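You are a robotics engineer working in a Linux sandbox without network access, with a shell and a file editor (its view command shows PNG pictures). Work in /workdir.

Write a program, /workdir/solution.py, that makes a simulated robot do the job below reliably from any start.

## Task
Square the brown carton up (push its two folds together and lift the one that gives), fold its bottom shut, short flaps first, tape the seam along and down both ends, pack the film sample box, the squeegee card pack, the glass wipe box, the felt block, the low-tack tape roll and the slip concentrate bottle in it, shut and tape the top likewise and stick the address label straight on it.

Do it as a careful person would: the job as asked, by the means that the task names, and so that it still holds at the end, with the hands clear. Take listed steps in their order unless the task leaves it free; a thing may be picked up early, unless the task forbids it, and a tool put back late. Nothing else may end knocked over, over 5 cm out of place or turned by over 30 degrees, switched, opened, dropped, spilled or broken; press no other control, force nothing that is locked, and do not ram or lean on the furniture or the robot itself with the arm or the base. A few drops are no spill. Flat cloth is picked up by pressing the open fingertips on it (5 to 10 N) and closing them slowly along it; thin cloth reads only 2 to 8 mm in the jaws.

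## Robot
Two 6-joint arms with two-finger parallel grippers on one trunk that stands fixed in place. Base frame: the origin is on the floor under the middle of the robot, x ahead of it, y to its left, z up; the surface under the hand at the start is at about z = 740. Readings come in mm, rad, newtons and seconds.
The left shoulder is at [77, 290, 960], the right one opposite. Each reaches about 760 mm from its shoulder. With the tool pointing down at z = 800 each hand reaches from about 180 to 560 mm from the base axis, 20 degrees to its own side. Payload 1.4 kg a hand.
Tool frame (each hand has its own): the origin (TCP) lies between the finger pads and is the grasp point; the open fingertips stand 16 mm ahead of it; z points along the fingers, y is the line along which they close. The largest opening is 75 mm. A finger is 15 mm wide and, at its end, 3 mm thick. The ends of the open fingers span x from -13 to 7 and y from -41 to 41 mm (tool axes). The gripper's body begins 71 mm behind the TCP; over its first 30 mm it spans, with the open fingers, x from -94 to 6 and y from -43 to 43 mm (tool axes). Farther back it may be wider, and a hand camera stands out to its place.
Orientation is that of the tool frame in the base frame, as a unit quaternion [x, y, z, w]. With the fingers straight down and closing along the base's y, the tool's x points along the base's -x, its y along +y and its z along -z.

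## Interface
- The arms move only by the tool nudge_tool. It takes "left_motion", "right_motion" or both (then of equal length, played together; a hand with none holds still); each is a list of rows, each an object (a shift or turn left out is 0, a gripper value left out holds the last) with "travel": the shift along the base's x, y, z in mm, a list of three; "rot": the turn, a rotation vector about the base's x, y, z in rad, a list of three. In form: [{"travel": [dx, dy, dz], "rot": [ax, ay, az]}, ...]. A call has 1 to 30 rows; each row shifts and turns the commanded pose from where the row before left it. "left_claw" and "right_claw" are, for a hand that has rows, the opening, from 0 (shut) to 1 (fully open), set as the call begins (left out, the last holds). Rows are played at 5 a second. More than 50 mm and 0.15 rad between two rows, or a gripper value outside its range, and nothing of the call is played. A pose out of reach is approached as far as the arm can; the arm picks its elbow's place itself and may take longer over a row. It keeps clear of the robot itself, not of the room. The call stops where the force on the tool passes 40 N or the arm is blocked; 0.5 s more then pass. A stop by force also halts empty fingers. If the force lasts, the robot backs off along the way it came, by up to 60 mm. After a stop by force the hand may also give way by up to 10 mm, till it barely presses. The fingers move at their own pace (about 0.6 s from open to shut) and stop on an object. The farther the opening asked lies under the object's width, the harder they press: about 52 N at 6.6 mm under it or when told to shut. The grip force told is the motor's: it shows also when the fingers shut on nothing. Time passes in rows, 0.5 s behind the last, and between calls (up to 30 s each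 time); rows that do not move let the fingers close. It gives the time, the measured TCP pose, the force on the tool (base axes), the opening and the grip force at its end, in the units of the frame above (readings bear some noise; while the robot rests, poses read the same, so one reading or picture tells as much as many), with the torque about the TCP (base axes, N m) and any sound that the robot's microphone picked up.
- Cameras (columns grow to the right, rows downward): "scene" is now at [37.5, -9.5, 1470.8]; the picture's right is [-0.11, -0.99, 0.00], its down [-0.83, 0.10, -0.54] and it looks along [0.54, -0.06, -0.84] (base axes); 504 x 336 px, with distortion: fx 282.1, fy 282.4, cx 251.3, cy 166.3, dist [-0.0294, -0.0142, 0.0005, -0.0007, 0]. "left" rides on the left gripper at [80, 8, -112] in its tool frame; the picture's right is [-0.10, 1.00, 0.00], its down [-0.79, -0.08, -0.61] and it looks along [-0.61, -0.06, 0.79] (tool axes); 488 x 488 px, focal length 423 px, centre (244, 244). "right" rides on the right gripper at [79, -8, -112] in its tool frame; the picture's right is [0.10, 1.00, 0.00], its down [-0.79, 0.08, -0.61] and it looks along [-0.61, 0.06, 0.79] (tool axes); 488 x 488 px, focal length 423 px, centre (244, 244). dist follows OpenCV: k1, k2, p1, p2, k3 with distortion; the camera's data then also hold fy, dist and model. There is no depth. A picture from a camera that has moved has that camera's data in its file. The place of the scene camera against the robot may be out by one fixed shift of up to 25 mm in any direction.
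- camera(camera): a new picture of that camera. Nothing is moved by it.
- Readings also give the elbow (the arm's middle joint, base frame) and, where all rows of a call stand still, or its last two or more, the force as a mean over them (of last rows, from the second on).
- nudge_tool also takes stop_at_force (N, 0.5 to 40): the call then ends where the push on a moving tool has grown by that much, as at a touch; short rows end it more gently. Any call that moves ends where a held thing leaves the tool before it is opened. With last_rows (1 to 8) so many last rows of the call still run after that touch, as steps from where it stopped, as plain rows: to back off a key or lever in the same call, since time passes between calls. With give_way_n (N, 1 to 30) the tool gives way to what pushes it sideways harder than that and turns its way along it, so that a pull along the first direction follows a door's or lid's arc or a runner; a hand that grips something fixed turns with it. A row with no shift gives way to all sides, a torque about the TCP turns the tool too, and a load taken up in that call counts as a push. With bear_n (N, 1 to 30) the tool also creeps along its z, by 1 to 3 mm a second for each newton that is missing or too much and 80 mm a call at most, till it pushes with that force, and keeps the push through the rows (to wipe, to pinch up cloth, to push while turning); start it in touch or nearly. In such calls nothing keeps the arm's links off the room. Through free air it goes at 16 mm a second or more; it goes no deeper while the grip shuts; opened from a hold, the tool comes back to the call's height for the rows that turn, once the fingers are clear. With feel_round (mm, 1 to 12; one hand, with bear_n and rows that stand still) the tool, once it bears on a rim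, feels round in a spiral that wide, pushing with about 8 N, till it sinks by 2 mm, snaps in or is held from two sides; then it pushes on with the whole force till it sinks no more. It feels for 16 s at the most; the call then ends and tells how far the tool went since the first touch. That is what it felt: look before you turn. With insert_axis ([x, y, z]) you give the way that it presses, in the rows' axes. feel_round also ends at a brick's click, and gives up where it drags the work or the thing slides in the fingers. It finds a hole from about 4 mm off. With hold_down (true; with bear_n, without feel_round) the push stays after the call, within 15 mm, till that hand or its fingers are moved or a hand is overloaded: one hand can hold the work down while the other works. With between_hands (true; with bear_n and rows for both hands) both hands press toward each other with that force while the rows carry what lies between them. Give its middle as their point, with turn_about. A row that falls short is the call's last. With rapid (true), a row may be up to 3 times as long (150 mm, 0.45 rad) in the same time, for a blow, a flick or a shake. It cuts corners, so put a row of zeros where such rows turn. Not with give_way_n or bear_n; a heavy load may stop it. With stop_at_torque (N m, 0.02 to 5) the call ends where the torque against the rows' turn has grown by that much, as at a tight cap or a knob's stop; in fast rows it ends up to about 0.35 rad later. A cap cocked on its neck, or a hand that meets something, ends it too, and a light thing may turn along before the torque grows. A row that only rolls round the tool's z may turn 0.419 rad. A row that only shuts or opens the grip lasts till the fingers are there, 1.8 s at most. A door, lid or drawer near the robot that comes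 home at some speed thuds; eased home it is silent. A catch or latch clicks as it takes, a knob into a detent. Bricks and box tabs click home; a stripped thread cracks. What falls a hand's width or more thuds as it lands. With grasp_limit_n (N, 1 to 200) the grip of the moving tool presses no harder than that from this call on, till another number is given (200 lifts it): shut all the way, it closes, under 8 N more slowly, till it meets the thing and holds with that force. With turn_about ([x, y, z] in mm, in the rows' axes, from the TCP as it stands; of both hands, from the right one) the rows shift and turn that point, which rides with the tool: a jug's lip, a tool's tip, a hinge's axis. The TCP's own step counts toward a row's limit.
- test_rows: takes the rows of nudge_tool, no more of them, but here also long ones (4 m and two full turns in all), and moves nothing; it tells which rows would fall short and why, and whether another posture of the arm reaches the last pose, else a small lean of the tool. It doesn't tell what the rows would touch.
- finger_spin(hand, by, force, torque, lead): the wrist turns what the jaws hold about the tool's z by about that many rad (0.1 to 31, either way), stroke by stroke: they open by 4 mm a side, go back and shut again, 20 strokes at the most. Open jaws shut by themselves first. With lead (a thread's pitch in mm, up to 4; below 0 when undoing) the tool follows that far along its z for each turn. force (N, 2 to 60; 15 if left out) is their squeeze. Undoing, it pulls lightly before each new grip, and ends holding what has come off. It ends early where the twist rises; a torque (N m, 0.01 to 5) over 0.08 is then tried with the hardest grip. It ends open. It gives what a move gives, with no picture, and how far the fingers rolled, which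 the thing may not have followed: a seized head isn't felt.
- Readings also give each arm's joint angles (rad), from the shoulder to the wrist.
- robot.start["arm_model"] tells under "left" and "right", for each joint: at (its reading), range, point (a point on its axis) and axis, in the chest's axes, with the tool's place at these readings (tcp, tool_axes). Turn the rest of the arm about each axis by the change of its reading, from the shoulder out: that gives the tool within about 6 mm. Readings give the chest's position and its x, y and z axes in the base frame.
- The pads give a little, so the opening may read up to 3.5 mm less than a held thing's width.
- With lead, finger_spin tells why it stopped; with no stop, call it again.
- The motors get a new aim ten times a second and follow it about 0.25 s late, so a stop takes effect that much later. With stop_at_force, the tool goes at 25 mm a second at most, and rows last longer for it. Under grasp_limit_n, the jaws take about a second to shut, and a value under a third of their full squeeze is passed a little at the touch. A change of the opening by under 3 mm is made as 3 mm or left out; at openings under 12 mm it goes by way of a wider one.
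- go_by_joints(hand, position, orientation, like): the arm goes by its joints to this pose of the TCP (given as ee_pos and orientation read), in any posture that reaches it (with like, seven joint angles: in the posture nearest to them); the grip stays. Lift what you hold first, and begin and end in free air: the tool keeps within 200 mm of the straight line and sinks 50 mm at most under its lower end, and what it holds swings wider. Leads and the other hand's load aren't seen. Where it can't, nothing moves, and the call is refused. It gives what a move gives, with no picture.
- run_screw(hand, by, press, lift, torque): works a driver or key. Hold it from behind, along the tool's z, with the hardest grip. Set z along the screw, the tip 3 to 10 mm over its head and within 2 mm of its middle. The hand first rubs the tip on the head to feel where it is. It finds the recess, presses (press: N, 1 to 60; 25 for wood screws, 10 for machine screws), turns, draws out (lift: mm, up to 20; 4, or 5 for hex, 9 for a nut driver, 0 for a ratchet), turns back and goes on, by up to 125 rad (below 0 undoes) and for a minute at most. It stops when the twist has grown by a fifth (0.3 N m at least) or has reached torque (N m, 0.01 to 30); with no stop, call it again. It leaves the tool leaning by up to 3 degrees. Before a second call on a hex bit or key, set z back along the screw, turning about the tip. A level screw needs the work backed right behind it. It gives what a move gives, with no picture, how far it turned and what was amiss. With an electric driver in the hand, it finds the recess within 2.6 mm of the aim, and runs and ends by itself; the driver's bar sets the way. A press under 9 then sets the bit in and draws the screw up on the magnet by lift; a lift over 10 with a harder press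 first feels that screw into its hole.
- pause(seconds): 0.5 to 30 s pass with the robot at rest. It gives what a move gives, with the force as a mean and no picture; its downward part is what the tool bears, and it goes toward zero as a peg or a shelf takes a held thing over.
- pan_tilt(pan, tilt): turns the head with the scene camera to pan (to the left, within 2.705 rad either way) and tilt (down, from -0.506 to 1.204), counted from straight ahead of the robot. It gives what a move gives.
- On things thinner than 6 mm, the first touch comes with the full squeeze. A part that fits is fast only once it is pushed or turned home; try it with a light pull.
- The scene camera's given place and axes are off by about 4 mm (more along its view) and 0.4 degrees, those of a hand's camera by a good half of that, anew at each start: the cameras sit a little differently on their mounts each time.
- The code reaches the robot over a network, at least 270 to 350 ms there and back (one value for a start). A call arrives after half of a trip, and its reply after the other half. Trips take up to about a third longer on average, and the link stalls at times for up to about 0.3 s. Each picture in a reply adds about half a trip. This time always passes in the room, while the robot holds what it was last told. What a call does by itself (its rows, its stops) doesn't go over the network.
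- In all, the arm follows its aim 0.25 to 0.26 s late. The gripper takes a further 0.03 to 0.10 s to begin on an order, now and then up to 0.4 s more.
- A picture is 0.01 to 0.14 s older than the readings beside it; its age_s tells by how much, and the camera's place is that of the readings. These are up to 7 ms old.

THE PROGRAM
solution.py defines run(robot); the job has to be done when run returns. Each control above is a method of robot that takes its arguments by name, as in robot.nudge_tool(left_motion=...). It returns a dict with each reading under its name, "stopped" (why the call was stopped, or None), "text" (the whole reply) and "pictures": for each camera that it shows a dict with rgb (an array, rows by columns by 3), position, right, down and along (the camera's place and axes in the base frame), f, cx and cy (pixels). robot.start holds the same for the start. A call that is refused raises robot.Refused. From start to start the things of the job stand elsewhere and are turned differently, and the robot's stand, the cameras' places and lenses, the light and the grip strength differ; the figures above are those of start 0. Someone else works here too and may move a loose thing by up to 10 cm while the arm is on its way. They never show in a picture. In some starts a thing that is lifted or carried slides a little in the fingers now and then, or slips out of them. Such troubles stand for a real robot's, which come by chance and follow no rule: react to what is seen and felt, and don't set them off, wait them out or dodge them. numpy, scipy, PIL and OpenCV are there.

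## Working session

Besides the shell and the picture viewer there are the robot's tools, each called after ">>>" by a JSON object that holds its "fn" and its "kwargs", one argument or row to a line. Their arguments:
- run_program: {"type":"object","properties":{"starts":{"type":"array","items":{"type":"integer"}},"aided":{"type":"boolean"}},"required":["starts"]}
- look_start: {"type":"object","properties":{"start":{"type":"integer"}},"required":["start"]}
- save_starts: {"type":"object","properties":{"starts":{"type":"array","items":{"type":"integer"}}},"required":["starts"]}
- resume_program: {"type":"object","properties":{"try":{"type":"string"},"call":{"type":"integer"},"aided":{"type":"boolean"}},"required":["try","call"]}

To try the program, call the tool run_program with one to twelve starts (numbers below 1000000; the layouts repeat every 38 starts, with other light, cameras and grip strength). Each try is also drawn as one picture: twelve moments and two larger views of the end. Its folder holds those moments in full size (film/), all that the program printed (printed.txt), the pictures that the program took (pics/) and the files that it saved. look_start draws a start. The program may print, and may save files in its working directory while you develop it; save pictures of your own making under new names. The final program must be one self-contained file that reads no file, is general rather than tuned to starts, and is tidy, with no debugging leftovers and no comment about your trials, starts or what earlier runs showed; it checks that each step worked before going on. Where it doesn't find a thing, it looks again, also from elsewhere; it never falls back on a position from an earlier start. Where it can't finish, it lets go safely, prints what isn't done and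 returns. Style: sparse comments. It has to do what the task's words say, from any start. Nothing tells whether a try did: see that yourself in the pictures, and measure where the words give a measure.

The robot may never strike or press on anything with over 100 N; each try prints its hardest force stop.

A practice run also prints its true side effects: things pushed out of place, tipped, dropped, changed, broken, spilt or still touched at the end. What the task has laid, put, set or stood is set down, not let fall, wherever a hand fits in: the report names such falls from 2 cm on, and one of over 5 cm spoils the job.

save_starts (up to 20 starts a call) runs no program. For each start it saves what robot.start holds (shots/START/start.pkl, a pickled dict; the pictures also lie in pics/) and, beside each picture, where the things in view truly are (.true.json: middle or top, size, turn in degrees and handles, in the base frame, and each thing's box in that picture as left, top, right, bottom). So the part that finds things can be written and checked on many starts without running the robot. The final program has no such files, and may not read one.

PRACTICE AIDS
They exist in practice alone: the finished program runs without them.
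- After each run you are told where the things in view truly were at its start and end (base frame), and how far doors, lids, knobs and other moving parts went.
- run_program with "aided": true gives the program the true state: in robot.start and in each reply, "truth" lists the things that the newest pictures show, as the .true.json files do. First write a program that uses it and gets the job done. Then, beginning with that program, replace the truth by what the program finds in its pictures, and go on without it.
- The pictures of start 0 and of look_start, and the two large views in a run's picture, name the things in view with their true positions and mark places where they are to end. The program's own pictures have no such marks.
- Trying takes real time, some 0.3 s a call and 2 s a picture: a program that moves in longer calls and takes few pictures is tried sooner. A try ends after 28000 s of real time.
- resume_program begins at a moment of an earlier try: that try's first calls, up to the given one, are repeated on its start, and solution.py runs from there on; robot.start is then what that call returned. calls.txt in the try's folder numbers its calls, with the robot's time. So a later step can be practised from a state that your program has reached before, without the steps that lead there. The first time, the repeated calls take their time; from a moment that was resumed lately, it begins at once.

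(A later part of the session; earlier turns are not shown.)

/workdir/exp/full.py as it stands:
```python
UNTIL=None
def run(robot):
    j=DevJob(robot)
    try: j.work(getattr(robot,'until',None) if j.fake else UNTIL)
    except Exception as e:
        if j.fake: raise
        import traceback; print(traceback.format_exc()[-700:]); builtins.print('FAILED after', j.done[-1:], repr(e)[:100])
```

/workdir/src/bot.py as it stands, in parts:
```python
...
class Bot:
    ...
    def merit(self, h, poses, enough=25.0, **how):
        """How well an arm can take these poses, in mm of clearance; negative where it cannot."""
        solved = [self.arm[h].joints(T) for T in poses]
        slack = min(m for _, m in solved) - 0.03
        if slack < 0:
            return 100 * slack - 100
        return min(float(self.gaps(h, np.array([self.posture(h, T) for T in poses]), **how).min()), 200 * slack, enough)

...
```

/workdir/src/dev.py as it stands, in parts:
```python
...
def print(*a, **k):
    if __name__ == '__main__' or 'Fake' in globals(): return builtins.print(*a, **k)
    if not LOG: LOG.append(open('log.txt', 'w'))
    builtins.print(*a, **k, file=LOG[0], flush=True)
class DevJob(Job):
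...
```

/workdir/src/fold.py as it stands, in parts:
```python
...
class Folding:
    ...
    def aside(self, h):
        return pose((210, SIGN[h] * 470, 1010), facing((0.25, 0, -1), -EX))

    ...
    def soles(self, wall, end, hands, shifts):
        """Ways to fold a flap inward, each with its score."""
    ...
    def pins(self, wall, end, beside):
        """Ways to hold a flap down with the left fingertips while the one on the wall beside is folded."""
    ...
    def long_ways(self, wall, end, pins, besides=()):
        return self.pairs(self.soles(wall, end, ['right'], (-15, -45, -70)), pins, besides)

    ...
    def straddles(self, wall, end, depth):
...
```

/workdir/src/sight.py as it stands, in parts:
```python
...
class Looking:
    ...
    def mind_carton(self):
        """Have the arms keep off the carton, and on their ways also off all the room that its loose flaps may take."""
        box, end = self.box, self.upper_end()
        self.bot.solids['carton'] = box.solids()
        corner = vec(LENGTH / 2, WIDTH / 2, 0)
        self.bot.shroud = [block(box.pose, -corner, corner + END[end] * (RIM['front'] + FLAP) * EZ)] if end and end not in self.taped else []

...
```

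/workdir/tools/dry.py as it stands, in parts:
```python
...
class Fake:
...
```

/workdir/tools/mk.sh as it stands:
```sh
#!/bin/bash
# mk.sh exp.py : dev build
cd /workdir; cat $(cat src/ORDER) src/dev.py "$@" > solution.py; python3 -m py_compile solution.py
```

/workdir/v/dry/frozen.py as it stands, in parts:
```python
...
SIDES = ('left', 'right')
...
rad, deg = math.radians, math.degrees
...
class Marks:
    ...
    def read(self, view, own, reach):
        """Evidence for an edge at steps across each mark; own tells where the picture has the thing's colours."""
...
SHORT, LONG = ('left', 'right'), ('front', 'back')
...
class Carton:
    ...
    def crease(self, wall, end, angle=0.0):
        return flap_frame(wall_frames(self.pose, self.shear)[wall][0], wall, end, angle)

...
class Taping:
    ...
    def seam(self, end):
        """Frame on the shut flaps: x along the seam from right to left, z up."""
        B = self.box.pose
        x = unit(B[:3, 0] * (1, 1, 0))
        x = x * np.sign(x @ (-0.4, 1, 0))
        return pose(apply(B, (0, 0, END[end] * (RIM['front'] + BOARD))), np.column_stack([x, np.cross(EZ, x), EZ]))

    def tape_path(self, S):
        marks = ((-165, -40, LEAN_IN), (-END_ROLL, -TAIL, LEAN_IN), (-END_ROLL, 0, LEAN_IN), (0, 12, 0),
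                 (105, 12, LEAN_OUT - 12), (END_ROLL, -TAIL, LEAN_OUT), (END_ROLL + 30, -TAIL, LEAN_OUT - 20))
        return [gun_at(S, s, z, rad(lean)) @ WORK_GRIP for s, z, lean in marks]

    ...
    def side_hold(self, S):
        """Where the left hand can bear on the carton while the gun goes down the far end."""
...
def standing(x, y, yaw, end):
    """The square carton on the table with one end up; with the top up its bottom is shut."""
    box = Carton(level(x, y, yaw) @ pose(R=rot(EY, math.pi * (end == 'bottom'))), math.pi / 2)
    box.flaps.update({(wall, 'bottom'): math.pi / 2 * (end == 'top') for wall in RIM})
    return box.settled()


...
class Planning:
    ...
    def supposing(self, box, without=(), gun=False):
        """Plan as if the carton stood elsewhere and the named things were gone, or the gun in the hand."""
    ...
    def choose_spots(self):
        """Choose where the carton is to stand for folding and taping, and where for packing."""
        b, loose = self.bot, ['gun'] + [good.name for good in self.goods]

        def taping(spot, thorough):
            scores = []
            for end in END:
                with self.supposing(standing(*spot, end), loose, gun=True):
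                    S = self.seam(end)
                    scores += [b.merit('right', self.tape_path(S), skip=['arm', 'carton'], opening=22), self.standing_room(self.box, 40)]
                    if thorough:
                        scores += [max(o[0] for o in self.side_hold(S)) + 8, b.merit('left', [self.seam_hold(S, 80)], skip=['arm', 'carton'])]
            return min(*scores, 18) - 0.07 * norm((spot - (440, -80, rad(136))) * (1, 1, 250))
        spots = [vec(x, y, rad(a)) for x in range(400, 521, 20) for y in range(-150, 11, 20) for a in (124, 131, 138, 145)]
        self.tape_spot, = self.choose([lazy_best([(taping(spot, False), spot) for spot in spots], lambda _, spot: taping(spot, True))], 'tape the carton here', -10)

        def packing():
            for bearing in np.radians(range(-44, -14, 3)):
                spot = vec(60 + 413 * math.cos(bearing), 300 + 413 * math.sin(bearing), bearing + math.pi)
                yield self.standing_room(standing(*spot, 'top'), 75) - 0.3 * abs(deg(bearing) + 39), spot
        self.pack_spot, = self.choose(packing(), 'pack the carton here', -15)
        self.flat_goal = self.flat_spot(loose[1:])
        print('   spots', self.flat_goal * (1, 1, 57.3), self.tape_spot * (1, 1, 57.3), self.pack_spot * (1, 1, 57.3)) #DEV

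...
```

```bash
cd /workdir; cat > tools/spotmap.py <<'E'
import sys; A=sys.argv[1:]; sys.argv=sys.argv[:1]
exec(open('/workdir/tools/dry.py').read().split("if __name__")[0])
F=Fake('15'); j=DevJob(F); b=j.bot
for h in SIDES: b.arm[h].aim=j.aside(h)
b.solids={}
def best(o): return max(o,key=lambda o:o[0],default=(-99,))
for x,y,a in itertools.product(*eval(A[0])):
    o='%d %4d %d'%(x,y,a)
    for end in ('bottom','top'):
        box=j.box=standing(x,y,rad(a),end); j.mind_carton()
        near, far = sorted(SHORT, key=lambda w: -box.crease(w, end)[1, 3]); first, second = sorted(LONG, key=lambda w: box.crease(w, end)[0, 3])
        s1=best(j.soles(far,end,SIDES,[0])); box.flaps[far,end]=rad(50); j.mind_carton()
        s2=best(j.straddles(far,end,36 if end=='bottom' else 30)); box.flaps[far,end]=rad(90); j.mind_carton()
        s3=best(j.soles(near,end,SIDES,[0])); box.flaps[near,end]=rad(50); j.mind_carton()
        s4=best(j.long_ways(first,end,j.pins(near,end,first))); box.flaps.update({(first,end):rad(90),(near,end):rad(90)}); j.mind_carton()
        s5=best(j.long_ways(second,end,j.pins(first,end,second),s4[-3]))
        with j.supposing(box,gun=True):
            S=j.seam(end); t=b.merit('right', j.tape_path(S), skip=['arm', 'carton'], opening=22); hold=best(j.side_hold(S))[0]
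        o+=' | %3d%s%3d %3d %3d%s%3d %3d %3d(%3d) t%3d %3d'%(s1[0],s1[1][0],s1[3],s2[0],s3[0],s3[1][0],s3[3],s4[0],s5[0],s5[2],t,hold)
    print(o,flush=True)
E
OMP_NUM_THREADS=1 timeout 570 python3 tools/spotmap.py "[(410,445,480),(-140,-100,-60,-20),(122,132,142)]"
```

```text
410 -140 122 |   0r200   2   9r160   5   0(160) t 25   6 |   0r200   5   9r160   4   0(160) t 25   6
410 -140 132 |   0r200   2   9r160   5   0(160) t 25  22 |   0r200   5   9r160   5   0(160) t 18  22
410 -140 142 |   0r200   2   5r160   7   0(160) t 25  23 |   0r200   5   9r160   5   0(160) t  2  23
410 -100 122 |   0r200   2   9r160   5   0(160) t 25   6 |   0r200   5   9r160   4   0(160) t 25   6
410 -100 132 |   0r200   2   9r160   5   0(160) t 21  22 |   0r200   5   9r160   5   0(160) t 21  23
410 -100 142 |   0r200   2   9r160   7   0(160) t 17  23 |   0r200   5   9r160   5   0(160) t 12  24
410  -60 122 |   1r200   2   9r160   7   0(160) t 23   6 |   1r200   5   9r160   4   0(160) t 22   6
410  -60 132 |   0r200   2   9r160   7   0(160) t 16  13 |   0r200   5   9r160   5   0(160) t 16  22
410  -60 142 |   0r200   2   9r160   7   0(160) t 13  23 |   0r200   5   9r160   5   0(160) t 13  24
410  -20 122 |   0r200   2   9r160   7   0(160) t 19   2 |   0r200   5   9r160   7   0(160) t 11   6
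410  -20 132 |   0r200   2   9r160   7   0(160) t 12   6 |   0r200   5   9r160   4   0(160) t 12  12
410  -20 142 |   0r200   2   9r160   7   0(160) t  9  23 |   0r200   5   9r160   5   0(160) t  9  23
445 -140 122 |   0r200   2   9r160   6   0(160) t 25   6 |   0r200   5   9r160   4   0(160) t 25   6
445 -140 132 |   0r200   2   9r160   7   0(160) t 25   6 |   0r200   5   9r160   5   0(160) t 20  22
445 -140 142 |   0r200   2   1r  0   7   0(160) t 25  22 |   0r200   5   9r160   5   0(160) t  3  23
445 -100 122 |   0r200   2   9r160   7   0(160) t 25   6 |   0r200   5   9r160   4   0(160) t 25   6
445 -100 132 |   0r200   2   9r160   7   0(160) t 25   6 |   0r200   5   9r160   5   0(160) t 25  22
445 -100 142 |   0r200   2   4r160   7   0(160) t 25  22 |   0r200   5   9r160   5   0(200) t 14  23
445  -60 122 |   1r200   2   9r160   7   0(160) t 25   6 |   1r200   5   9r160   4   0(160) t 25   6
445  -60 132 |   0r200   2   9r160   7   0(160) t 25   6 |   0r200   5   9r160   4   0(160) t 25  22
445  -60 142 |   0r200   0   4r160   7   0(160) t 25  23 |   0r200   5   9r160   5   0(160) t 25  23
445  -20 122 |   1r200   2   9r160   7   0(160) t 25   0 |   1r200   5   9r160   7   0(160) t 25   5
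445  -20 132 |   0r200   0   9r160   7   0(160) t 25   6 |   0r200   5   9r160   5   0(160) t 25   6
445  -20 142 |   0r200   0   9r160   7   0(160) t 25  22 |   0r200   5   9r160   7   0(160) t 25  23
480 -140 122 |   0r200   2   9r160   7   0(160) t 25   6 |   0r200   5   9r160   4   0(160) t 25   6
480 -140 132 |   0r200   0   4r160   7   0(160) t 25   6 |   0r200   5   9r160   5   0(160) t 23   6
480 -140 142 |   0r200   0   1r  0   7   0(160) t 25  22 |   0r200   5   4r160   7   0(160) t  6  22
480 -100 122 |   0r200   2   9r160   7   0(160) t 25   6 |   0r200   5   9r160   4   0(160) t 25   6
480 -100 132 |   0r200   0   9r160   7   0(160) t 25   6 |   0r200   5   9r160   5   0(160) t 25   6
480 -100 142 |   0r200   0   0r 20   7   0(160) t 25  22 |   0r200   5   8r160   7   0(160) t 17  22
480  -60 122 |   0r200   0   9r160   7   0(160) t 25   6 |   0r200   5   9r160   7   0(160) t 25   6
480  -60 132 |   0r200   0   9r160   7   0(160) t 25   6 |   0r200   5   9r160   6   0(160) t 25   6
480  -60 142 |   0r200   0   0r 20   7   0(160) t 25  22 |   0r200   0   9r160   7   0(160) t 25  22
480  -20 122 |   1r200   0   9r160   7   0(160) t 25  -1 |   1r200   5   9r160   7   0(160) t 25  -1
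480  -20 132 |   0r200   0   9r160   7   0(160) t 25   6 |   0r200   5   9r160   7   0(160) t 25   6
480  -20 142 |   0r200  -2   0r 20   7   0(160) t 25  22 |   0r200   0   9r160   7   0(160) t 25  22
```

```bash
cd /workdir; tools/e <<'E'
sub('plan',"(spot - (440, -80, rad(136)))","(spot - (425, -85, rad(138)))")
sub('plan',"for x in range(400, 521, 20) for y in range(-150, 11, 20) for a in (124, 131, 138, 145)]","for x in range(405, 526, 20) for y in range(-145, 0, 20) for a in (126, 132, 138, 144)]")
sub('exp/full.py',"    j=DevJob(robot)\n","    j=DevJob(robot)\n    if j.done: exec(open('/workdir/exp/patch.py').read(),globals(),locals())\n")
E
echo "j.tape_spot=vec(425,-85,rad(138))" > exp/patch.py; python3 - <<'E'
s=open('/workdir/exp/full.py').read()
s=s.replace("    if j.done: exec(open('/workdir/exp/patch.py').read(),globals(),locals())\n","    if j.done: patch(j)\n"); open('/workdir/exp/full.py','w').write(s)
E
printf 'def patch(j):\n    j.tape_spot=vec(425,-85,rad(138))\n' > exp/patch.py; sed -i 's#src/dev.py "$@"#src/dev.py exp/patch.py "$@"#' tools/mk.sh; tools/mk.sh exp/full.py;  U='tape the bottom' timeout 500 python3 tools/dry.py runs/061_start15/ck_212*  | cut -c1-150 | tail -22
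```

```text
   choose stand the carton up [15.9, 'left', 25, 30, -40]
CK stand it bottom up 21s cpu 3
CK shut bottom 26s cpu 3
   choose fold a short bottom flap [0.3, 'right', 0, 200, 30]
CK shut bottom 48s cpu 4
   choose set the right bottom flap [2.6, 'right', -20]
CK shut bottom 80s cpu 4
   choose fold a short bottom flap [2.5, 'right', 0, 160, -30]
CK shut bottom 105s cpu 5
   choose fold the long bottom flaps [7.7, -45, -20, 90, 32, -20, 55, -90]
   choose fold the long bottom flaps [-0.6, -45, 160, 90, 85, 0, 45, -90]
   choose fold the long bottom flaps [0.1, -70, 160, 90]
CK shut bottom 170s cpu 9
CK fold the bottom 170s cpu 9
   choose turn the tape gun [18.9, 35, -50, -30]
CK gun bottom 200s cpu 10
CK held 213s cpu 10
   choose hold the carton [22.7, -60, 150, 55, 180]
CK side 262s cpu 11
CK down 273s cpu 11
CK tape the bottom 308s cpu 12
dry: 118 calls, 308 s sim, 11.7 s cpu
```

>>> {"fn": "resume_program", "kwargs": {
  "try": "061_start15",
  "call": 109,
  "aided": true
}}

```text
start 15: the program ran to its end; ended at 1283 s after 505 calls; force stops 0; side effects: none; picture: runs/063_start15/film.png
truly, at the start (base frame, mm): brown carton middle [445.0, 35.0, 742.0], turned -90.0 degrees; film sample box middle [599.0, 401.0, 758.0], turned -113.0 degrees; brown carton inside top [400.0, 35.0, 818.0], turned -90.0 degrees; squeegee card pack middle [481.0, 327.0, 749.0], turned 11.0 degrees; glass wipe box middle [629.0, 127.0, 754.0], turned 49.0 degrees; felt block middle [365.0, 252.0, 752.0], turned 155.0 degrees; low-tack tape roll middle [314.0, 398.0, 749.0], turned 112.0 degrees; slip concentrate bottle middle [697.0, 279.0, 775.0], turned -142.0 degrees; brown carton left bottom flap middle [360.0, 70.0, 748.0],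 turned to 0.0 degrees (shut 90.0, open 0.0); brown carton back bottom flap middle [356.0, -115.0, 751.0], turned to 0.0 degrees (shut 90.0, open 0.0); brown carton front bottom flap middle [356.0, 35.0, 742.0], turned to 0.0 degrees (shut 90.0, open 0.0); brown carton left wall middle [445.0, 70.0, 748.0], turned to 2.0 degrees (shut 90.0, open 0.0); brown carton back wall middle [445.0, -115.0, 751.0], turned to 178.0 degrees (shut 90.0, open 0.0); brown carton left top flap middle [530.0, 70.0, 748.0], turned to 0.0 degrees (shut 90.0, open 0.0); brown carton front top flap middle [534.0, 35.0, 742.0], turned to 0.0 degrees (shut 90.0, open 0.0); brown carton back top flap middle [534.0, -115.0, 751.0], turned to 0.0 degrees (shut 90.0, open 0.0)
truly, at the end (base frame, mm): slip concentrate bottle middle [431.0, -71.0, 798.0], turned -175.0 degrees; address label middle [630.0, -285.0, 815.0], turned -90.0 degrees; red tape gun middle [467.0, -398.0, 769.0], turned 0.0 degrees; brown carton back wall middle [369.0, -147.0, 792.0], turned to 90.3 degrees (shut 90.0, open 0.0); label feeder middle [656.0, -285.0, 777.0], turned -90.0 degrees; brown carton back top flap middle [391.0, -116.0, 843.0], turned to 90.2 degrees (shut 90.0, open 0.0); brown carton front top flap middle [437.0, -54.0, 843.0], turned to 90.3 degrees (shut 90.0, open 0.0); brown carton left top flap middle [355.0, -41.0, 839.0], turned to 90.0 degrees (shut 90.0, open 0.0); brown carton left wall middle [324.0, -19.0, 792.0], turned to 89.7 degrees (shut 90.0, open 0.0)
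truly, parts that move: brown carton left bottom flap turns from 90 (shut) to 0 (open) degrees: 0 at the start, -0.7 to 110.6 on the way, 89.8 at the end; brown carton back bottom flap turns from 90 (shut) to 0 (open) degrees: 0 at the start, -16.3 to 90.3 on the way, 90.1 at the end; brown carton front bottom flap turns from 90 (shut) to 0 (open) degrees: 0 at the start, -0.1 to 90.4 on the way, 90 at the end; brown carton left wall turns from 90 (shut) to 0 (open) degrees: 2 at the start, 2 to 135 on the way, 89.7 at the end; brown carton back wall turns from 90 (shut) to 0 (open) degrees: 178 at the start, 45 to 178 on the way, 90.3 at the end; brown carton left top flap turns from 90 (shut) to 0 (open) degrees: 0 at the start, -0.3 to 122.4 on the way, 90 at the end; brown carton front top flap turns from 90 (shut) to 0 (open) degrees: 0 at the start, -13 to 90.3 on the way, 90.3 at the end; brown carton back top flap turns from 90 (shut) to 0 (open) degrees: 0 at the start, -0.1 to 90.3 on the way, 90.2 at the end
FAILED after ['put the tape gun back'] Trouble('found no way to take the label')
```

```bash
cd /workdir; cat > tools/lg <<'E'
#!/bin/bash
# lg RUN [from-regex] [to-regex] : compact log
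f=$(ls -d /workdir/runs/$(printf %03d $1)_*)/log.txt
awk -v a="${2:-.}" -v b="${3:-ZZZZ}" '$0~a{on=1} on{print} on&&$0~b{exit}' $f | sed -E 's/ +/ /g; s/ l e-?[0-9],-?[0-9],-?[0-9] F-?[0-2],-?[0-2],-?[0-2]//; s/ r e-?[0-9],-?[0-9],-?[0-9] F-?[0-2],-?[0-2],-?[0-2]//; s/ [FBLR]b(89|90)//g; s/; the commanded pose is now the measured one//; s/ cpu [0-9]+//' | cut -c1-${W:-150}
E
chmod +x tools/lg; tools/lg 63 . 'CK turn it' | grep -v '^ roll'
```

```text
resume /workdir/runs/061_start15/ck_212.8_-0.218_428.4_square-the-carton-up.pkl
 choose stand the carton up [15.9, 'left', 25, 30, -40]
 pinched 228s box 431,0,826 yaw-86 z0.99,0.07,-0.10 sh86 Bb-16 | l e3,-3,8 F0,0,3 r e-3,-2,-3 F0,-1,-3 
 path 234s box 415,-97,892 yaw-42 z0.06,0.10,-0.99 sh86 Bb-6 | r e-3,-2,-3 F0,-1,-3 
 down 236s box 428,-85,868 yaw-43 sh81 Bb-2 | r e-3,-2,-3 F0,-1,-3 
 open 237s box 428,-83,866 yaw-42 sh81 Bb-3 | r e-3,-2,-3 F0,-1,-3 
survey v1 239s 0.93 0.97 92 at 421,-84,866 y-42 sh81 | err [ 1 -1 0] r[0 0 0] sh0
survey v1 239s 0.41 0.84 2 at 518,-61,818 y-84 sh88 | err [ 98 22 -48] r[ 41 -82 -33] sh7
CK stand it bottom up 239s call +11
survey v2 246s 0.92 0.97 96 at 422,-84,866 y-42 sh81 | err [ 5 -5 0] r[0 0 1] sh-6
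CK shut bottom 246s call +13
 choose fold a short bottom flap [-1.4, 'right', 0, 200, 30]
survey v3 251s 0.93 0.98 81 at 421,-84,866 y-42 sh81 | err [ 1 -1 0] r[0 0 0] sh0
 press 255s box 429,-84,866 yaw-42 sh81 Bb-3 Rb15 | r e3,-5,1 F4,-1,6 
 press 257s box 429,-83,866 yaw-42 sh81 Bb-4 Rb40 | r e-1,-1,-3 F3,1,7 
 press 259s box 429,-83,866 yaw-42 sh81 Bb-9 Rb56 | r e1,-3,0 F4,0,6 
 press 261s box 433,-80,866 yaw-45 sh87 Bb-6 Rb92 | r e-2,-6,-7 F3,0,6 
survey v4 270s 0.92 0.98 94 at 434,-89,866 y-45 sh87 | err [ 1 -1 0] r[0 0 0] sh-0 Bb-6/? Rb50/51
CK shut bottom 270s call +24
 choose set the right bottom flap [2.4, 'right', -20]
survey v5 276s 0.91 0.98 89 at 434,-89,866 y-45 sh87 | err [ 1 -1 0] r[0 0 0] sh-0 Bb-6/-6 Rb50/51
 level 281s box 441,-88,866 yaw-46 sh88 Bb-6 Rb118 | r e-11,0,-25 F2,0,1 
 deep 283s box 440,-90,866 yaw-45 sh87 Bb-6 Rb129 | r e-12,-2,-6 F-1,-1,8 
 squeezed 284s box 428,-87,869 yaw-42 sh94 Bb-6 Rb159 | r e-13,-3,-6 F-1,-1,5 
survey v6 308s 0.91 0.97 94 at 432,-96,866 y-42 sh88 | err [1 0 0] r[0 0 0] sh0 Bb-6/? Rb94/97
CK shut bottom 308s call +35
 choose fold a short bottom flap [6.9, 'right', 0, 160, -30]
survey v7 314s 0.89 0.97 52 at 432,-96,866 y-42 sh88 | err [ 1 -1 0] r[0 0 0] sh-0 Bb-6/-6 Rb94/97
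 press 318s box 439,-94,866 yaw-42 sh88 Bb-6 Lb16 Rb97 | r e-5,1,1 F-2,1,6 
 press 320s box 439,-94,866 yaw-42 sh88 Bb-6 Lb40 Rb97 | r e-1,-2,-3 F-1,-1,6 
 press 322s box 439,-94,866 yaw-42 sh88 Bb-6 Lb66 Rb97 | r e1,-3,-12 F-1,-1,3 
 press 324s box 439,-95,866 yaw-42 sh88 Bb-6 Lb97 Rb104 | r e-4,-3,-10 F-2,0,3 
survey v8 337s 0.90 0.98 105 at 431,-95,866 y-41 sh86 | err [ 1 -1 0] r[0 0 0] sh-1 Bb-6/? Lb54/? Rb94/97
CK shut bottom 337s call +46
 choose fold the long bottom flaps [7.7, -45, -20, 90, 32, -20, 55, -90]
survey v9 345s 0.89 0.96 61 at 432,-94,866 y-41 sh86 | err [1 0 0] r[0 0 0] sh-1 Bb-6/-6 Lb54/56 Rb94/97
 pinned 353s box 438,-93,866 yaw-42 sh88 Bb-6 Lb102 Rb97 | l e-4,3,-8 F-1,0,3 r e-1,-5,-6 F-9,-4,4 
 press 358s box 440,-91,866 yaw-42 sh88 Bb-6 Fb14 Lb102 Rb97 | r e-1,2,0 F-4,-1,8 
 press 360s box 440,-91,866 yaw-42 sh88 Bb-6 Fb33 Lb102 Rb97 | r e-1,2,1 F-2,0,8 
 press 362s box 438,-93,866 yaw-42 sh88 Bb-6 Fb54 Lb102 Rb97 | r e-2,1,-1 F-3,0,9 
 press 364s box 442,-92,866 yaw-42 sh90 Bb-6 Fb72 Lb110 Rb97 | l e2,4,-6 F3,-1,-2 r e2,-2,13 F-4,-2,10 
survey v10 366s 0.81 0.96 42 at 429,-96,866 y-42 sh85 | err [3 0 0] r[0 0 1] sh-4/90 Bb-6/-6/89 Rb94/96
 choose fold the long bottom flaps [-0.5, -45, 160, 90, 85, 0, 45, 90]
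 pinned 382s box 433,-96,866 yaw-43 sh90 Bb-6 Rb96 | l e-5,4,2 F-3,3,8 
survey v11 385s 0.78 0.95 52 at 425,-104,866 y-43 sh87 | err [ 2 -1 0] r[0 0 2] sh-2/90 Bb-6/-6/90 Rb94/96
 choose fold the long bottom flaps [0.5, -45, 160, 90]
 press 392s box 431,-103,866 yaw-46 sh90 Bb14 Rb96 | r e-3,-1,-2 F2,2,8 
 press 393s box 431,-103,866 yaw-46 sh90 Bb36 Rb96 | r e-4,0,-4 F-1,0,8 
 press 395s box 431,-103,866 yaw-46 sh90 Bb72 Rb96 | r e-11,-6,-25 F-2,0,7 
 press 397s box 432,-103,866 yaw-46 sh90 Bb86 Rb96 | r e-3,2,-2 F-3,0,9 
survey v12 423s 0.91 0.95 107 at 435,-92,866 y-43 sh89 | err [-1 1 0] r[0 0 0] sh2 Fb47/52 Bb48/?/? Rb94/96
CK shut bottom 423s call +82
CK fold the bottom 423s call +82
 confirm v13 0.85 0.96 [ 476. -390. 769.]
 gun gripped w21.8 434s box 443,-93,866 yaw-43 sh88 Fb52 Rb96 Bt2 | 
 choose turn the tape gun [18.9, 35, -50, -30]
 confirm v14 0.86 0.94 [ 433. -430. 769.]
 gun gripped w21.8 463s box 443,-93,866 yaw-43 sh88 Fb52 Rb96 | 
CK gun bottom 465s call +106
survey v15 482s 0.90 0.99 57 at 433,-93,866 y-43 sh90 | err [ 0 -1 0] r[0 0 0] sh1/90/90/90/96
CK held 482s call +115
 >> [490.7] heard: rip
 >> [492.8] heard: rip
 >> [500.6] heard: rip
 >> [506.5] heard: rip
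 >> [509.6] heard: rip, rip
 >> [523.0] heard: rip, rip, rip
 >> [527.7] heard: rip, rip
survey v16 528s 0.80 0.97 7 at 439,-90,866 y-46 sh90 | err [6 2 0] r[ 0 0 -2] sh1/90/90/90/?
 choose hold the carton [22.7, 60, 120, 55, 120]
CK side 537s call +140
 >> [546.0] heard: rip
 >> [549.9] heard: rip
CK down 550s call +147
 >> [551.6] heard: snap
survey v17 586s 0.93 0.99 88 at 433,-95,866 y-43 sh90 | err [ 1 -2 0] r[ 0 0 -2] sh3
CK tape the bottom 586s call +163
 choose lay the carton down [20.3]
 clasped 603s box 439,-92,866 yaw-44 sh90 | l e-2,5,-3 F-7,7,-1 r e-1,1,-10 F11,-6,-2 
 tips 605s box 447,-93,886 yaw-48 z-0.25,-0.24,-0.94 sh90 | l e-6,-1,-3 F-10,11,2 r e-3,-1,-6 F9,-7,-1 
 tips 607s box 455,-93,890 yaw-52 z-0.48,-0.40,-0.78 sh90 | l e-7,1,-9 F-6,8,-1 r e-4,2,-6 F8,-7,-1 
 tips 610s box 461,-95,862 yaw-55 z-0.79,-0.57,-0.22 sh90 | l e-9,1,-14 F-4,7,-2 r e-3,3,2 F8,-7,-1 
 tips 612s box 478,-86,821 yaw-54 z-0.81,-0.58,-0.00 sh90 | l e-8,-1,-4 F-6,8,-1 r e-1,2,4 F9,-8,0 
survey v18 616s 0.94 0.99 75 at 471,-85,818 y-54 sh90 | err [-1 0 0] r[0 0 0] sh1
survey v18 616s 0.62 0.97 47 at 436,-106,866 y-54 sh90 | err [-35 -21 48] r[ 52 -73 0] sh1
survey v18 616s 0.94 0.99 75 at 471,-85,818 y-54 sh90 | err [-1 0 0] r[0 0 0] sh1
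 choose stand the carton up [17.1, 'left', 25, 30, 0]
 pinched 630s box 471,-86,825 yaw-53 z-0.79,-0.59,0.15 sh90 Ft-13 | l e2,2,9 F-1,1,3 
 path 635s box 378,31,816 yaw-38 z-0.06,-0.09,0.99 sh90 Ft-6 | 
 down 638s box 388,41,794 yaw-38 sh90 Ft-2 | 
 open 639s box 388,41,792 yaw-38 sh90 Ft-2 | 
survey v19 641s 0.90 0.98 93 at 379,42,794 y-37 sh90 | err [-1 1 2] r[0 0 0] sh1
survey v19 641s 0.08 0.53 -42 at 484,-41,818 y-70 sh90 | err [104 -83 26] r[ 53 -74 -25] sh1
CK turn it over 641s call +186
```

View /workdir/runs/063_start15/film.png

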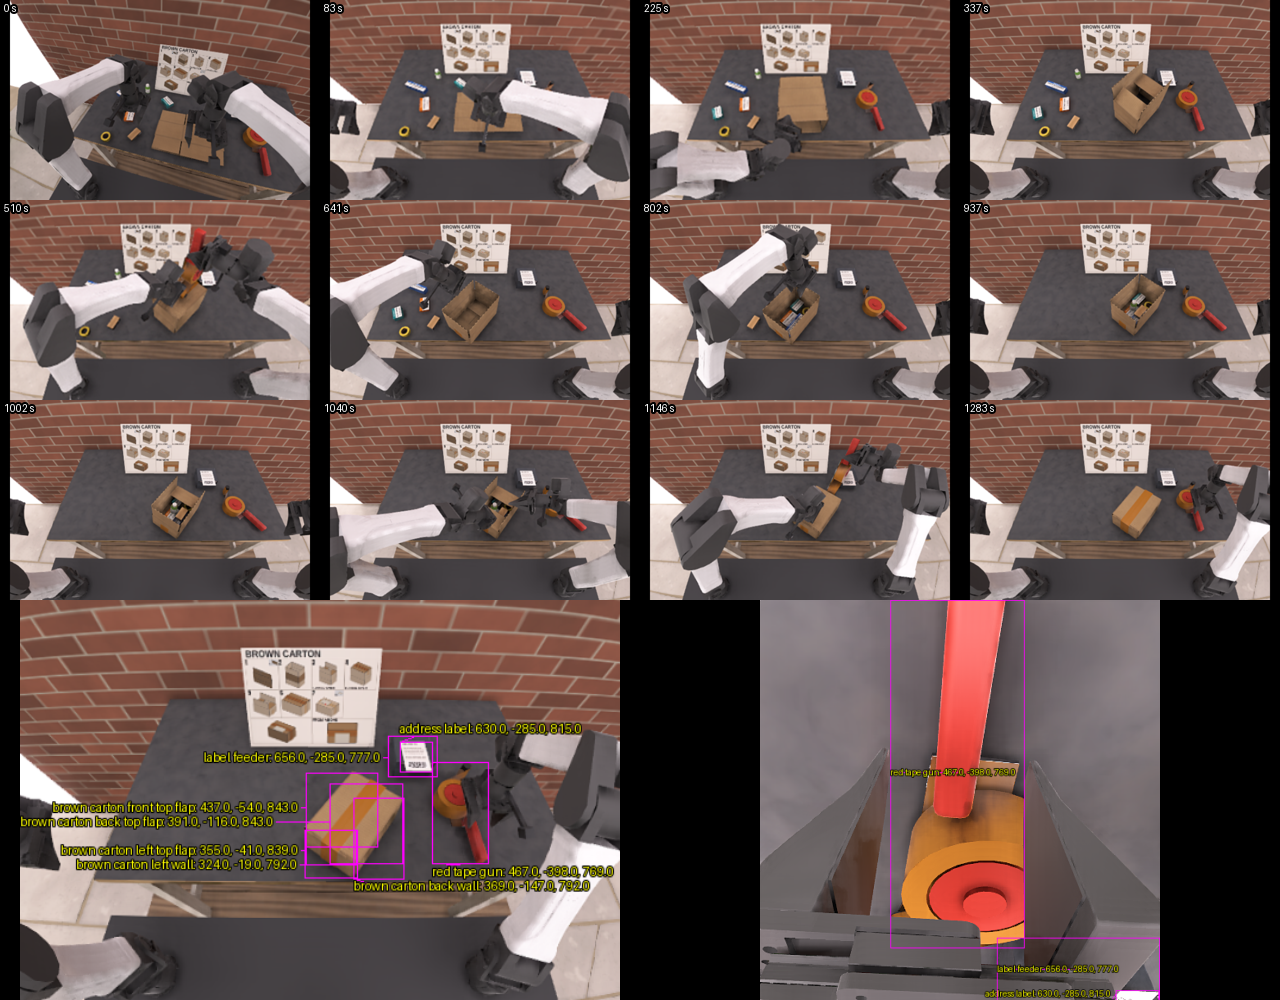

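```bash
cd /workdir; cat src/ORDER; wc -l src/*.py; ls v/dry | head -50; grep -h TROUBLE v/dry/*.txt | head -40; pgrep -af dry
```

```text
src/geom.py src/cam.py src/see.py src/room.py src/bot.py src/shapes.py src/fold.py src/square.py src/tape.py src/turn.py src/pack.py src/label.py src/find.py src/sight.py src/plan.py src/job.py
    29 src/base0.py
   302 src/bot.py
    87 src/cam.py
   211 src/dev.py
   178 src/find.py
   241 src/fold.py
   129 src/geom.py
   141 src/job.py
    82 src/label.py
   235 src/pack.py
   103 src/plan.py
   129 src/room.py
   186 src/see.py
    81 src/shapes.py
   259 src/sight.py
   160 src/square.py
   207 src/tape.py
    80 src/turn.py
  2840 total
0.txt
1.txt
10.txt
11.txt
12.txt
13.txt
14.txt
16.txt
17.txt
18.txt
19.txt
2.txt
20.txt
21.txt
22.txt
23.txt
24.txt
25.txt
26.txt
27.txt
28.txt
29.txt
3.txt
30.txt
31.txt
32.txt
33.txt
34.txt
35.txt
36.txt
37.txt
4.txt
5.txt
6.txt
7.txt
8.txt
9.txt
frozen.py
TROUBLE found no way to take the label (-92) after ['put the tape gun back']
TROUBLE found no way to take the label (-94) after ['put the tape gun back']
TROUBLE found no way to reach the glass wipe box after ['turn it over']
TROUBLE found no way to put the glass wipe box down after ['turn it over']
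TROUBLE found no way to reach the glass wipe box (-1) after ['turn it over']
TROUBLE found no way to reach the felt block after ['film sample box']
TROUBLE no free way for the left arm after ['squeegee card pack']
```

```bash
cd /workdir; tools/lg 63 'CK turn it' | cut -c1-200 | head -150
```

```text
CK turn it over 641s call +186
 confirm v20 0.90 0.96 [411. 466. 754.]
 gripped w46.8 654s box 388,41,792 yaw-38 sh90 Ft-2 | 
survey v21 656s 0.92 0.99 97 at 379,41,794 y-38 sh90 | err [-1 0 1] r[0 0 0] sh1
 in 674s box 388,41,792 yaw-38 sh90 Rb92 Ft-2 | 
survey v22 680s 0.88 0.90 69 at 379,42,794 y-38 sh90 | err [-1 0 2] r[0 0 0] sh1
CK glass wipe box 680s call +206
 confirm v23 0.93 0.75 [308. 400. 750.]
 gripped w49.5 694s box 388,41,792 yaw-38 sh90 Ft-2 | l e-3,-1,-1 F0,-2,3 
survey v24 696s 0.92 0.92 94 at 380,41,794 y-37 sh90 | err [-1 0 1] r[0 0 1] sh1
 in 712s box 388,41,792 yaw-38 sh90 | 
survey v25 718s 0.86 0.89 82 at 377,39,794 y-38 sh90 | err [-2 1 2] r[0 0 0] sh1
CK low-tack tape roll 718s call +225
 confirm v26 0.97 0.99 [474. 328. 749.]
 gripped w52.6 734s box 386,39,792 yaw-38 sh90 Ft-2 | 
survey v27 736s 0.90 0.91 97 at 377,39,794 y-37 sh90 | err [-2 0 1] r[0 0 0] sh1
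 in 753s box 386,39,792 yaw-38 sh90 | 
survey v28 759s 0.86 0.84 74 at 377,39,794 y-38 sh90 | err [-2 1 2] r[0 0 0] sh1
CK squeegee card pack 759s call +248
 confirm v29 0.97 0.98 [592. 401. 758.]
 gripped w35.9 776s box 386,39,792 yaw-38 sh90 Ft-2 | 
survey v30 778s 0.91 0.85 95 at 377,39,794 y-38 sh90 | err [-2 0 1] r[0 0 0] sh1
 in 796s box 387,39,792 yaw-38 sh90 | 
survey v31 802s 0.86 0.78 77 at 377,39,794 y-38 sh90 | err [-2 1 2] r[ 0 0 -1] sh1
CK film sample box 802s call +272
 confirm v32 0.64 0.82 [358. 253. 752.]
 gripped w35.9 817s box 386,39,792 yaw-38 sh90 Ft-2 | 
survey v33 818s 0.90 0.81 93 at 376,39,794 y-38 sh90 | err [-2 1 2] r[0 0 0] sh1
 in 832s box 386,39,792 yaw-38 sh90 | 
survey v34 838s 0.85 0.84 70 at 377,39,794 y-38 sh90 | err [-2 0 2] r[0 0 0] sh1
CK felt block 838s call +293
 choose put the slip concentrate bottle down [25.0]
 confirm v35 0.76 0.96 [690. 277. 783.]
 gripped w33.1 856s box 386,39,792 yaw-38 sh90 Ft-2 | 
 confirm v36 0.81 0.94 [413. 356. 783.]
 gripped w33.1 880s box 386,39,792 yaw-38 sh90 Ft-2 | 
survey v37 881s 0.90 0.85 96 at 377,39,794 y-38 sh90 | err [-2 0 2] r[0 0 0] sh1
 in 898s box 386,39,792 yaw-38 sh90 Ft-2 | 
survey v38 904s 0.87 0.82 68 at 376,39,794 y-38 sh90 | err [-2 0 2] r[0 0 0] sh1
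CK slip concentrate bottle 904s call +332
 choose move the carton [30.4]
 clasped 920s box 386,38,792 yaw-38 sh90 Ft-2 | l e2,1,0 F6,3,-1 r e1,-1,2 F1,3,-6 
 tips 923s box 406,-21,792 yaw-42 sh90 Ft-2 | l e2,0,0 F6,4,0 r e-5,4,2 F-1,1,-3 
 tips 926s box 431,-83,792 yaw-41 sh90 Ft-2 | l e-1,1,0 F6,4,0 
survey v39 930s 0.94 0.85 91 at 422,-83,794 y-41 sh90 | err [-1 0 2] r[0 0 0] sh1
survey v39 930s 0.16 0.59 2 at 297,-8,794 y-31 sh90 | err [-126 75 2] r[ 0 0 10] sh1
survey v39 930s 0.94 0.85 91 at 422,-83,794 y-41 sh90 | err [-1 0 2] r[0 0 0] sh1
CK move it to be taped 930s call +344
survey v40 936s 0.94 0.86 93 at 422,-83,794 y-41 sh90 | err [-1 0 2] r[0 0 0] sh1
CK shut top 936s call +346
 choose fold a short top flap [0.9, 'right', 0, 200, 30]
survey v41 942s 0.95 0.83 80 at 422,-83,794 y-41 sh90 | err [-1 0 2] r[0 0 0] sh1
 press 948s box 431,-83,792 yaw-42 sh90 Ft-2 Rt14 | r e2,-1,0 F-1,-1,7 
 press 949s box 431,-82,792 yaw-41 sh90 Ft-2 Rt34 | r e-1,-1,0 F-2,0,6 
 press 951s box 431,-82,792 yaw-41 sh90 Ft-2 Rt59 | r e-4,2,-6 F-3,0,6 
 press 953s box 431,-82,792 yaw-41 sh90 Ft-2 Rt91 | r e-5,-1,-7 F-3,0,5 
survey v42 963s 0.94 0.82 96 at 422,-83,794 y-41 sh90 | err [-1 0 2] r[0 0 0] sh1 Rt50/?
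CK shut top 963s call +358
 choose set the right top flap [5.2, 'right', -20]
survey v43 968s 0.95 0.82 88 at 422,-83,794 y-41 sh90 | err [-1 0 2] r[0 0 0] sh1 Rt50/51
 level 975s box 431,-82,792 yaw-41 sh90 Ft-2 Rt104 | r e-10,-1,-12 F0,2,4 
 deep 976s box 431,-82,792 yaw-41 sh90 Ft-2 Rt126 | r e-14,-3,-11 F-1,1,3 
 squeezed 979s box 415,-85,792 yaw-37 sh90 Ft-2 Rt147 | r e-17,-4,-11 F-2,1,2 
survey v44 1002s 0.94 0.85 104 at 407,-85,794 y-36 sh90 | err [-1 1 1] r[0 0 0] sh1 Rt86/?
CK shut top 1002s call +371
 choose fold a short top flap [8.3, 'right', 0, 160, -30]
survey v45 1008s 0.93 0.94 44 at 406,-86,794 y-36 sh90 | err [-2 -1 1] r[0 0 0] sh1 Rt86/89
 press 1014s box 416,-85,792 yaw-37 sh90 Ft-3 Lt15 Rt89 | r e-3,3,-1 F-1,4,4 
 press 1016s box 416,-85,792 yaw-37 sh90 Ft-3 Lt34 Rt89 | r e-3,4,1 F0,3,4 
 press 1017s box 416,-85,792 yaw-37 sh90 Ft-3 Lt60 Rt89 | r e1,1,-6 F1,2,4 
 press 1019s box 416,-85,792 yaw-37 sh90 Ft-3 Lt87 Rt97 | r e-2,2,-4 F1,3,3 
survey v46 1032s 0.94 0.90 111 at 406,-86,794 y-36 sh90 | err [-1 -1 1] r[0 0 0] sh1 Lt46/? Rt86/?
CK shut top 1032s call +384
 choose fold the long top flaps [5.3, -15, 20, -60, 20, -20, 45, -90]
survey v47 1040s 0.92 0.85 51 at 407,-87,794 y-35 sh90 | err [-1 -1 2] r[0 0 1] sh1 Lt46/50 Rt86/89
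 pinned 1047s box 416,-85,792 yaw-36 sh90 Ft-3 Lt95 Rt89 | l e-5,3,-5 F-3,2,6 r e-3,1,-2 F2,3,1 
 press 1053s box 416,-85,792 yaw-36 sh90 Bt15 Ft-3 Lt95 Rt89 | l e-5,3,-5 F-3,1,5 r e0,-2,-1 F0,-1,9 
 press 1054s box 416,-85,792 yaw-37 sh90 Bt35 Ft-3 Lt95 Rt89 | l e-5,3,-5 F-3,1,5 r e1,-1,-1 F1,1,8 
 press 1056s box 416,-85,792 yaw-37 sh90 Bt54 Ft-3 Lt101 Rt89 | l e-5,6,-9 F-2,1,3 r e0,-1,0 F1,1,8 
 press 1058s box 416,-85,792 yaw-36 sh90 Bt70 Ft-3 Lt122 Rt89 | l e-7,13,-20 F-1,0,1 r e-1,-2,16 F-2,-4,15 
survey v48 1060s 0.87 0.95 33 at 407,-88,794 y-34 sh90 | err [ 0 -2 2] r[0 0 1] sh1 Bt90/85 Lt90/89 Rt86/89
 choose fold the long top flaps [-1.5, -70, 160, 90, 85, -20, 30, -90]
 pinned 1068s box 414,-86,792 yaw-36 sh90 Bt90 Ft-3 Lt90 Rt90 | l e-5,6,-1 F-4,3,12 r e0,-1,-7 F3,3,3 
survey v49 1071s 0.89 0.93 37 at 406,-85,794 y-36 sh90 | err [-1 2 2] r[0 0 0] sh1 Bt90/90 Lt90/90 Rt86/90
 choose fold the long top flaps [-0.1, -15, 200, -90]
 press 1080s box 414,-86,792 yaw-36 sh90 Bt90 Ft15 Lt90 Rt90 | l e-5,6,-1 F-4,3,12 r e-2,0,-5 F2,4,9 
 press 1082s box 414,-86,792 yaw-36 sh90 Bt90 Ft35 Lt90 Rt90 | l e-5,6,-1 F-4,3,12 r e-2,0,-6 F2,3,9 
 press 1084s box 414,-86,792 yaw-36 sh90 Bt90 Ft63 Lt90 Rt90 | l e-5,6,-1 F-4,3,12 r e-6,-3,-15 F2,2,8 
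 press 1086s box 414,-86,792 yaw-36 sh90 Bt90 Ft82 Lt90 Rt90 | l e-5,6,-1 F-4,3,12 r e-2,1,-2 F2,2,9 
survey v50 1112s 0.95 0.95 100 at 405,-86,794 y-35 sh90 Ft46/? Bt49/52 Lt89/? Rt86/?
CK shut top 1112s call +418
CK fold the top 1112s call +418
 confirm v51 0.85 0.94 [ 435. -430. 769.]
 gun gripped w21.8 1126s box 414,-86,792 yaw-36 sh90 Bt52 Lt87 Rt89 | r e-1,1,-1 F1,-1,-3 
CK gun top 1128s call +427
survey v52 1145s 0.90 0.98 38 at 404,-85,794 y-36 sh90 | err [-2 0 2] r[0 0 0] sh1 Ft90/90 Bt90/90 Lt90/90 Rt90/90
CK held 1145s call +436
 roll (-125.5, -58.0) [-129. -0. -59.] F [-0. -1. 1.] box 414,-85,792 yaw-36
 >> [1154.1] heard: rip
 roll (-125.5, -58.0) [-127. -3. -57.] F [-5. -2. 2.] box 414,-85,792 yaw-36
 >> [1156.0] heard: snap, rip
 roll (-125.5, -25) [-127. 0. -24.] F [-5. -1. 2.] box 414,-85,792 yaw-36
 >> [1158.7] heard: rip
 roll (-125.5, -9) [-127. 1. -9.] F [-5. -0. 3.] box 414,-85,792 yaw-36
 roll (-125.5, -9) [-127. -3. -15.] F [-0. -1. 2.] box 414,-85,792 yaw-36
 roll (-106, 14) [-104. 2. 13.] F [-0. 0. 2.] box 414,-85,792 yaw-36
 >> [1169.2] heard: rip
 roll (-106, 12) [-107. 0. 11.] F [0. 0. 8.] box 414,-85,792 yaw-36
 >> [1173.0] heard: rip, rip
 roll (-50, 12) [-53. -1. 12.] F [0. 0. 9.] box 414,-85,792 yaw-36
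 >> [1176.5] heard: rip, rip
 roll (8, 12) [ 8. 0. 13.] F [-0. 0. 10.] box 414,-85,792 yaw-36
 >> [1190.0] heard: rip, rip, rip
 roll (60, 12) [59. -1. 14.] F [0. 2. 9.] box 414,-85,792 yaw-36
 >> [1194.8] heard: rip, rip
 roll (104, 12) [103. -0. 13.] F [0. 1. 7.] box 414,-85,792 yaw-36
survey v53 1195s 0.89 0.98 24 at 405,-86,794 y-36 sh90 | err [-2 -1 2] r[0 0 0] sh1 Ft90/90 Bt90/90 Lt90/? Rt90/?
 choose hold the carton [24.3, 0, 120, 35, 120]
CK side 1204s call +464
 roll (104, 12) [103. -1. 12.] F [0. 1. 1.] box 414,-85,792 yaw-37
 roll (127.5, -10) [128. -0. -7.] F [ 1. 1. -0.] box 414,-85,792 yaw-37
 roll (125.5, -10) [123. -2. -11.] F [ 4. -0. -1.] box 414,-85,792 yaw-37
 >> [1217.6] heard: rip, rip, snap, rip
 roll (125.5, -58.0) [122. 2. -59.] F [ 4. -2. -2.] box 414,-85,792 yaw-37
CK down 1218s call +471
 >> [1219.3] heard: snap
 roll (128.7, -58.0) [124. 2. -59.] F [ 2. -2. -2.] box 414,-85,792 yaw-37
 roll (150.5, -58.0) [152. -2. -58.] F [ 0. -1. -1.] box 414,-85,792 yaw-37
survey v54 1254s 0.94 0.99 78 at 405,-85,794 y-36 sh90 | err [-1 -1 2] r[0 0 0] sh1
CK tape the top 1254s call +487
 confirm v55 0.82 0.96 [ 437. -432. 769.]
 gun gripped w21.8 1271s box 414,-85,792 yaw-37 sh90 Bt90 | 
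 confirm v56 0.84 0.96 [ 476. -392. 769.]
CK put the tape gun back 1283s call +505
 best -16.433611604655958
Traceback (most recent call last):
 File "solution.py", line 2818, in run
 try: j.work(getattr(robot,'until',None) if j.fake else UNTIL)
 ~~~~~~^^^^^^^^^^^^^^^^^^^^^^^^^^^^^^^^^^^^^^^^^^^^^^^^^^
 File "solution.py", line 2596, in work
 step()
 ~~~~^^
 File "solution.py", line 2568, in put_label
 held = self.take_label()
 File "solution.py", line 1875, in take_label
 pitch, roll, goal = self.choose(options(), 'take the label', -8)
 ~~~~~~~~~~~^^^^^^^^^^^^^^^^^^^^^^^^^^^^^^^^^
 File "solution.py", line 957, in choose
 raise Trouble('found no way to ' + what)
<run_path>.Trouble: found no way to take the label
```

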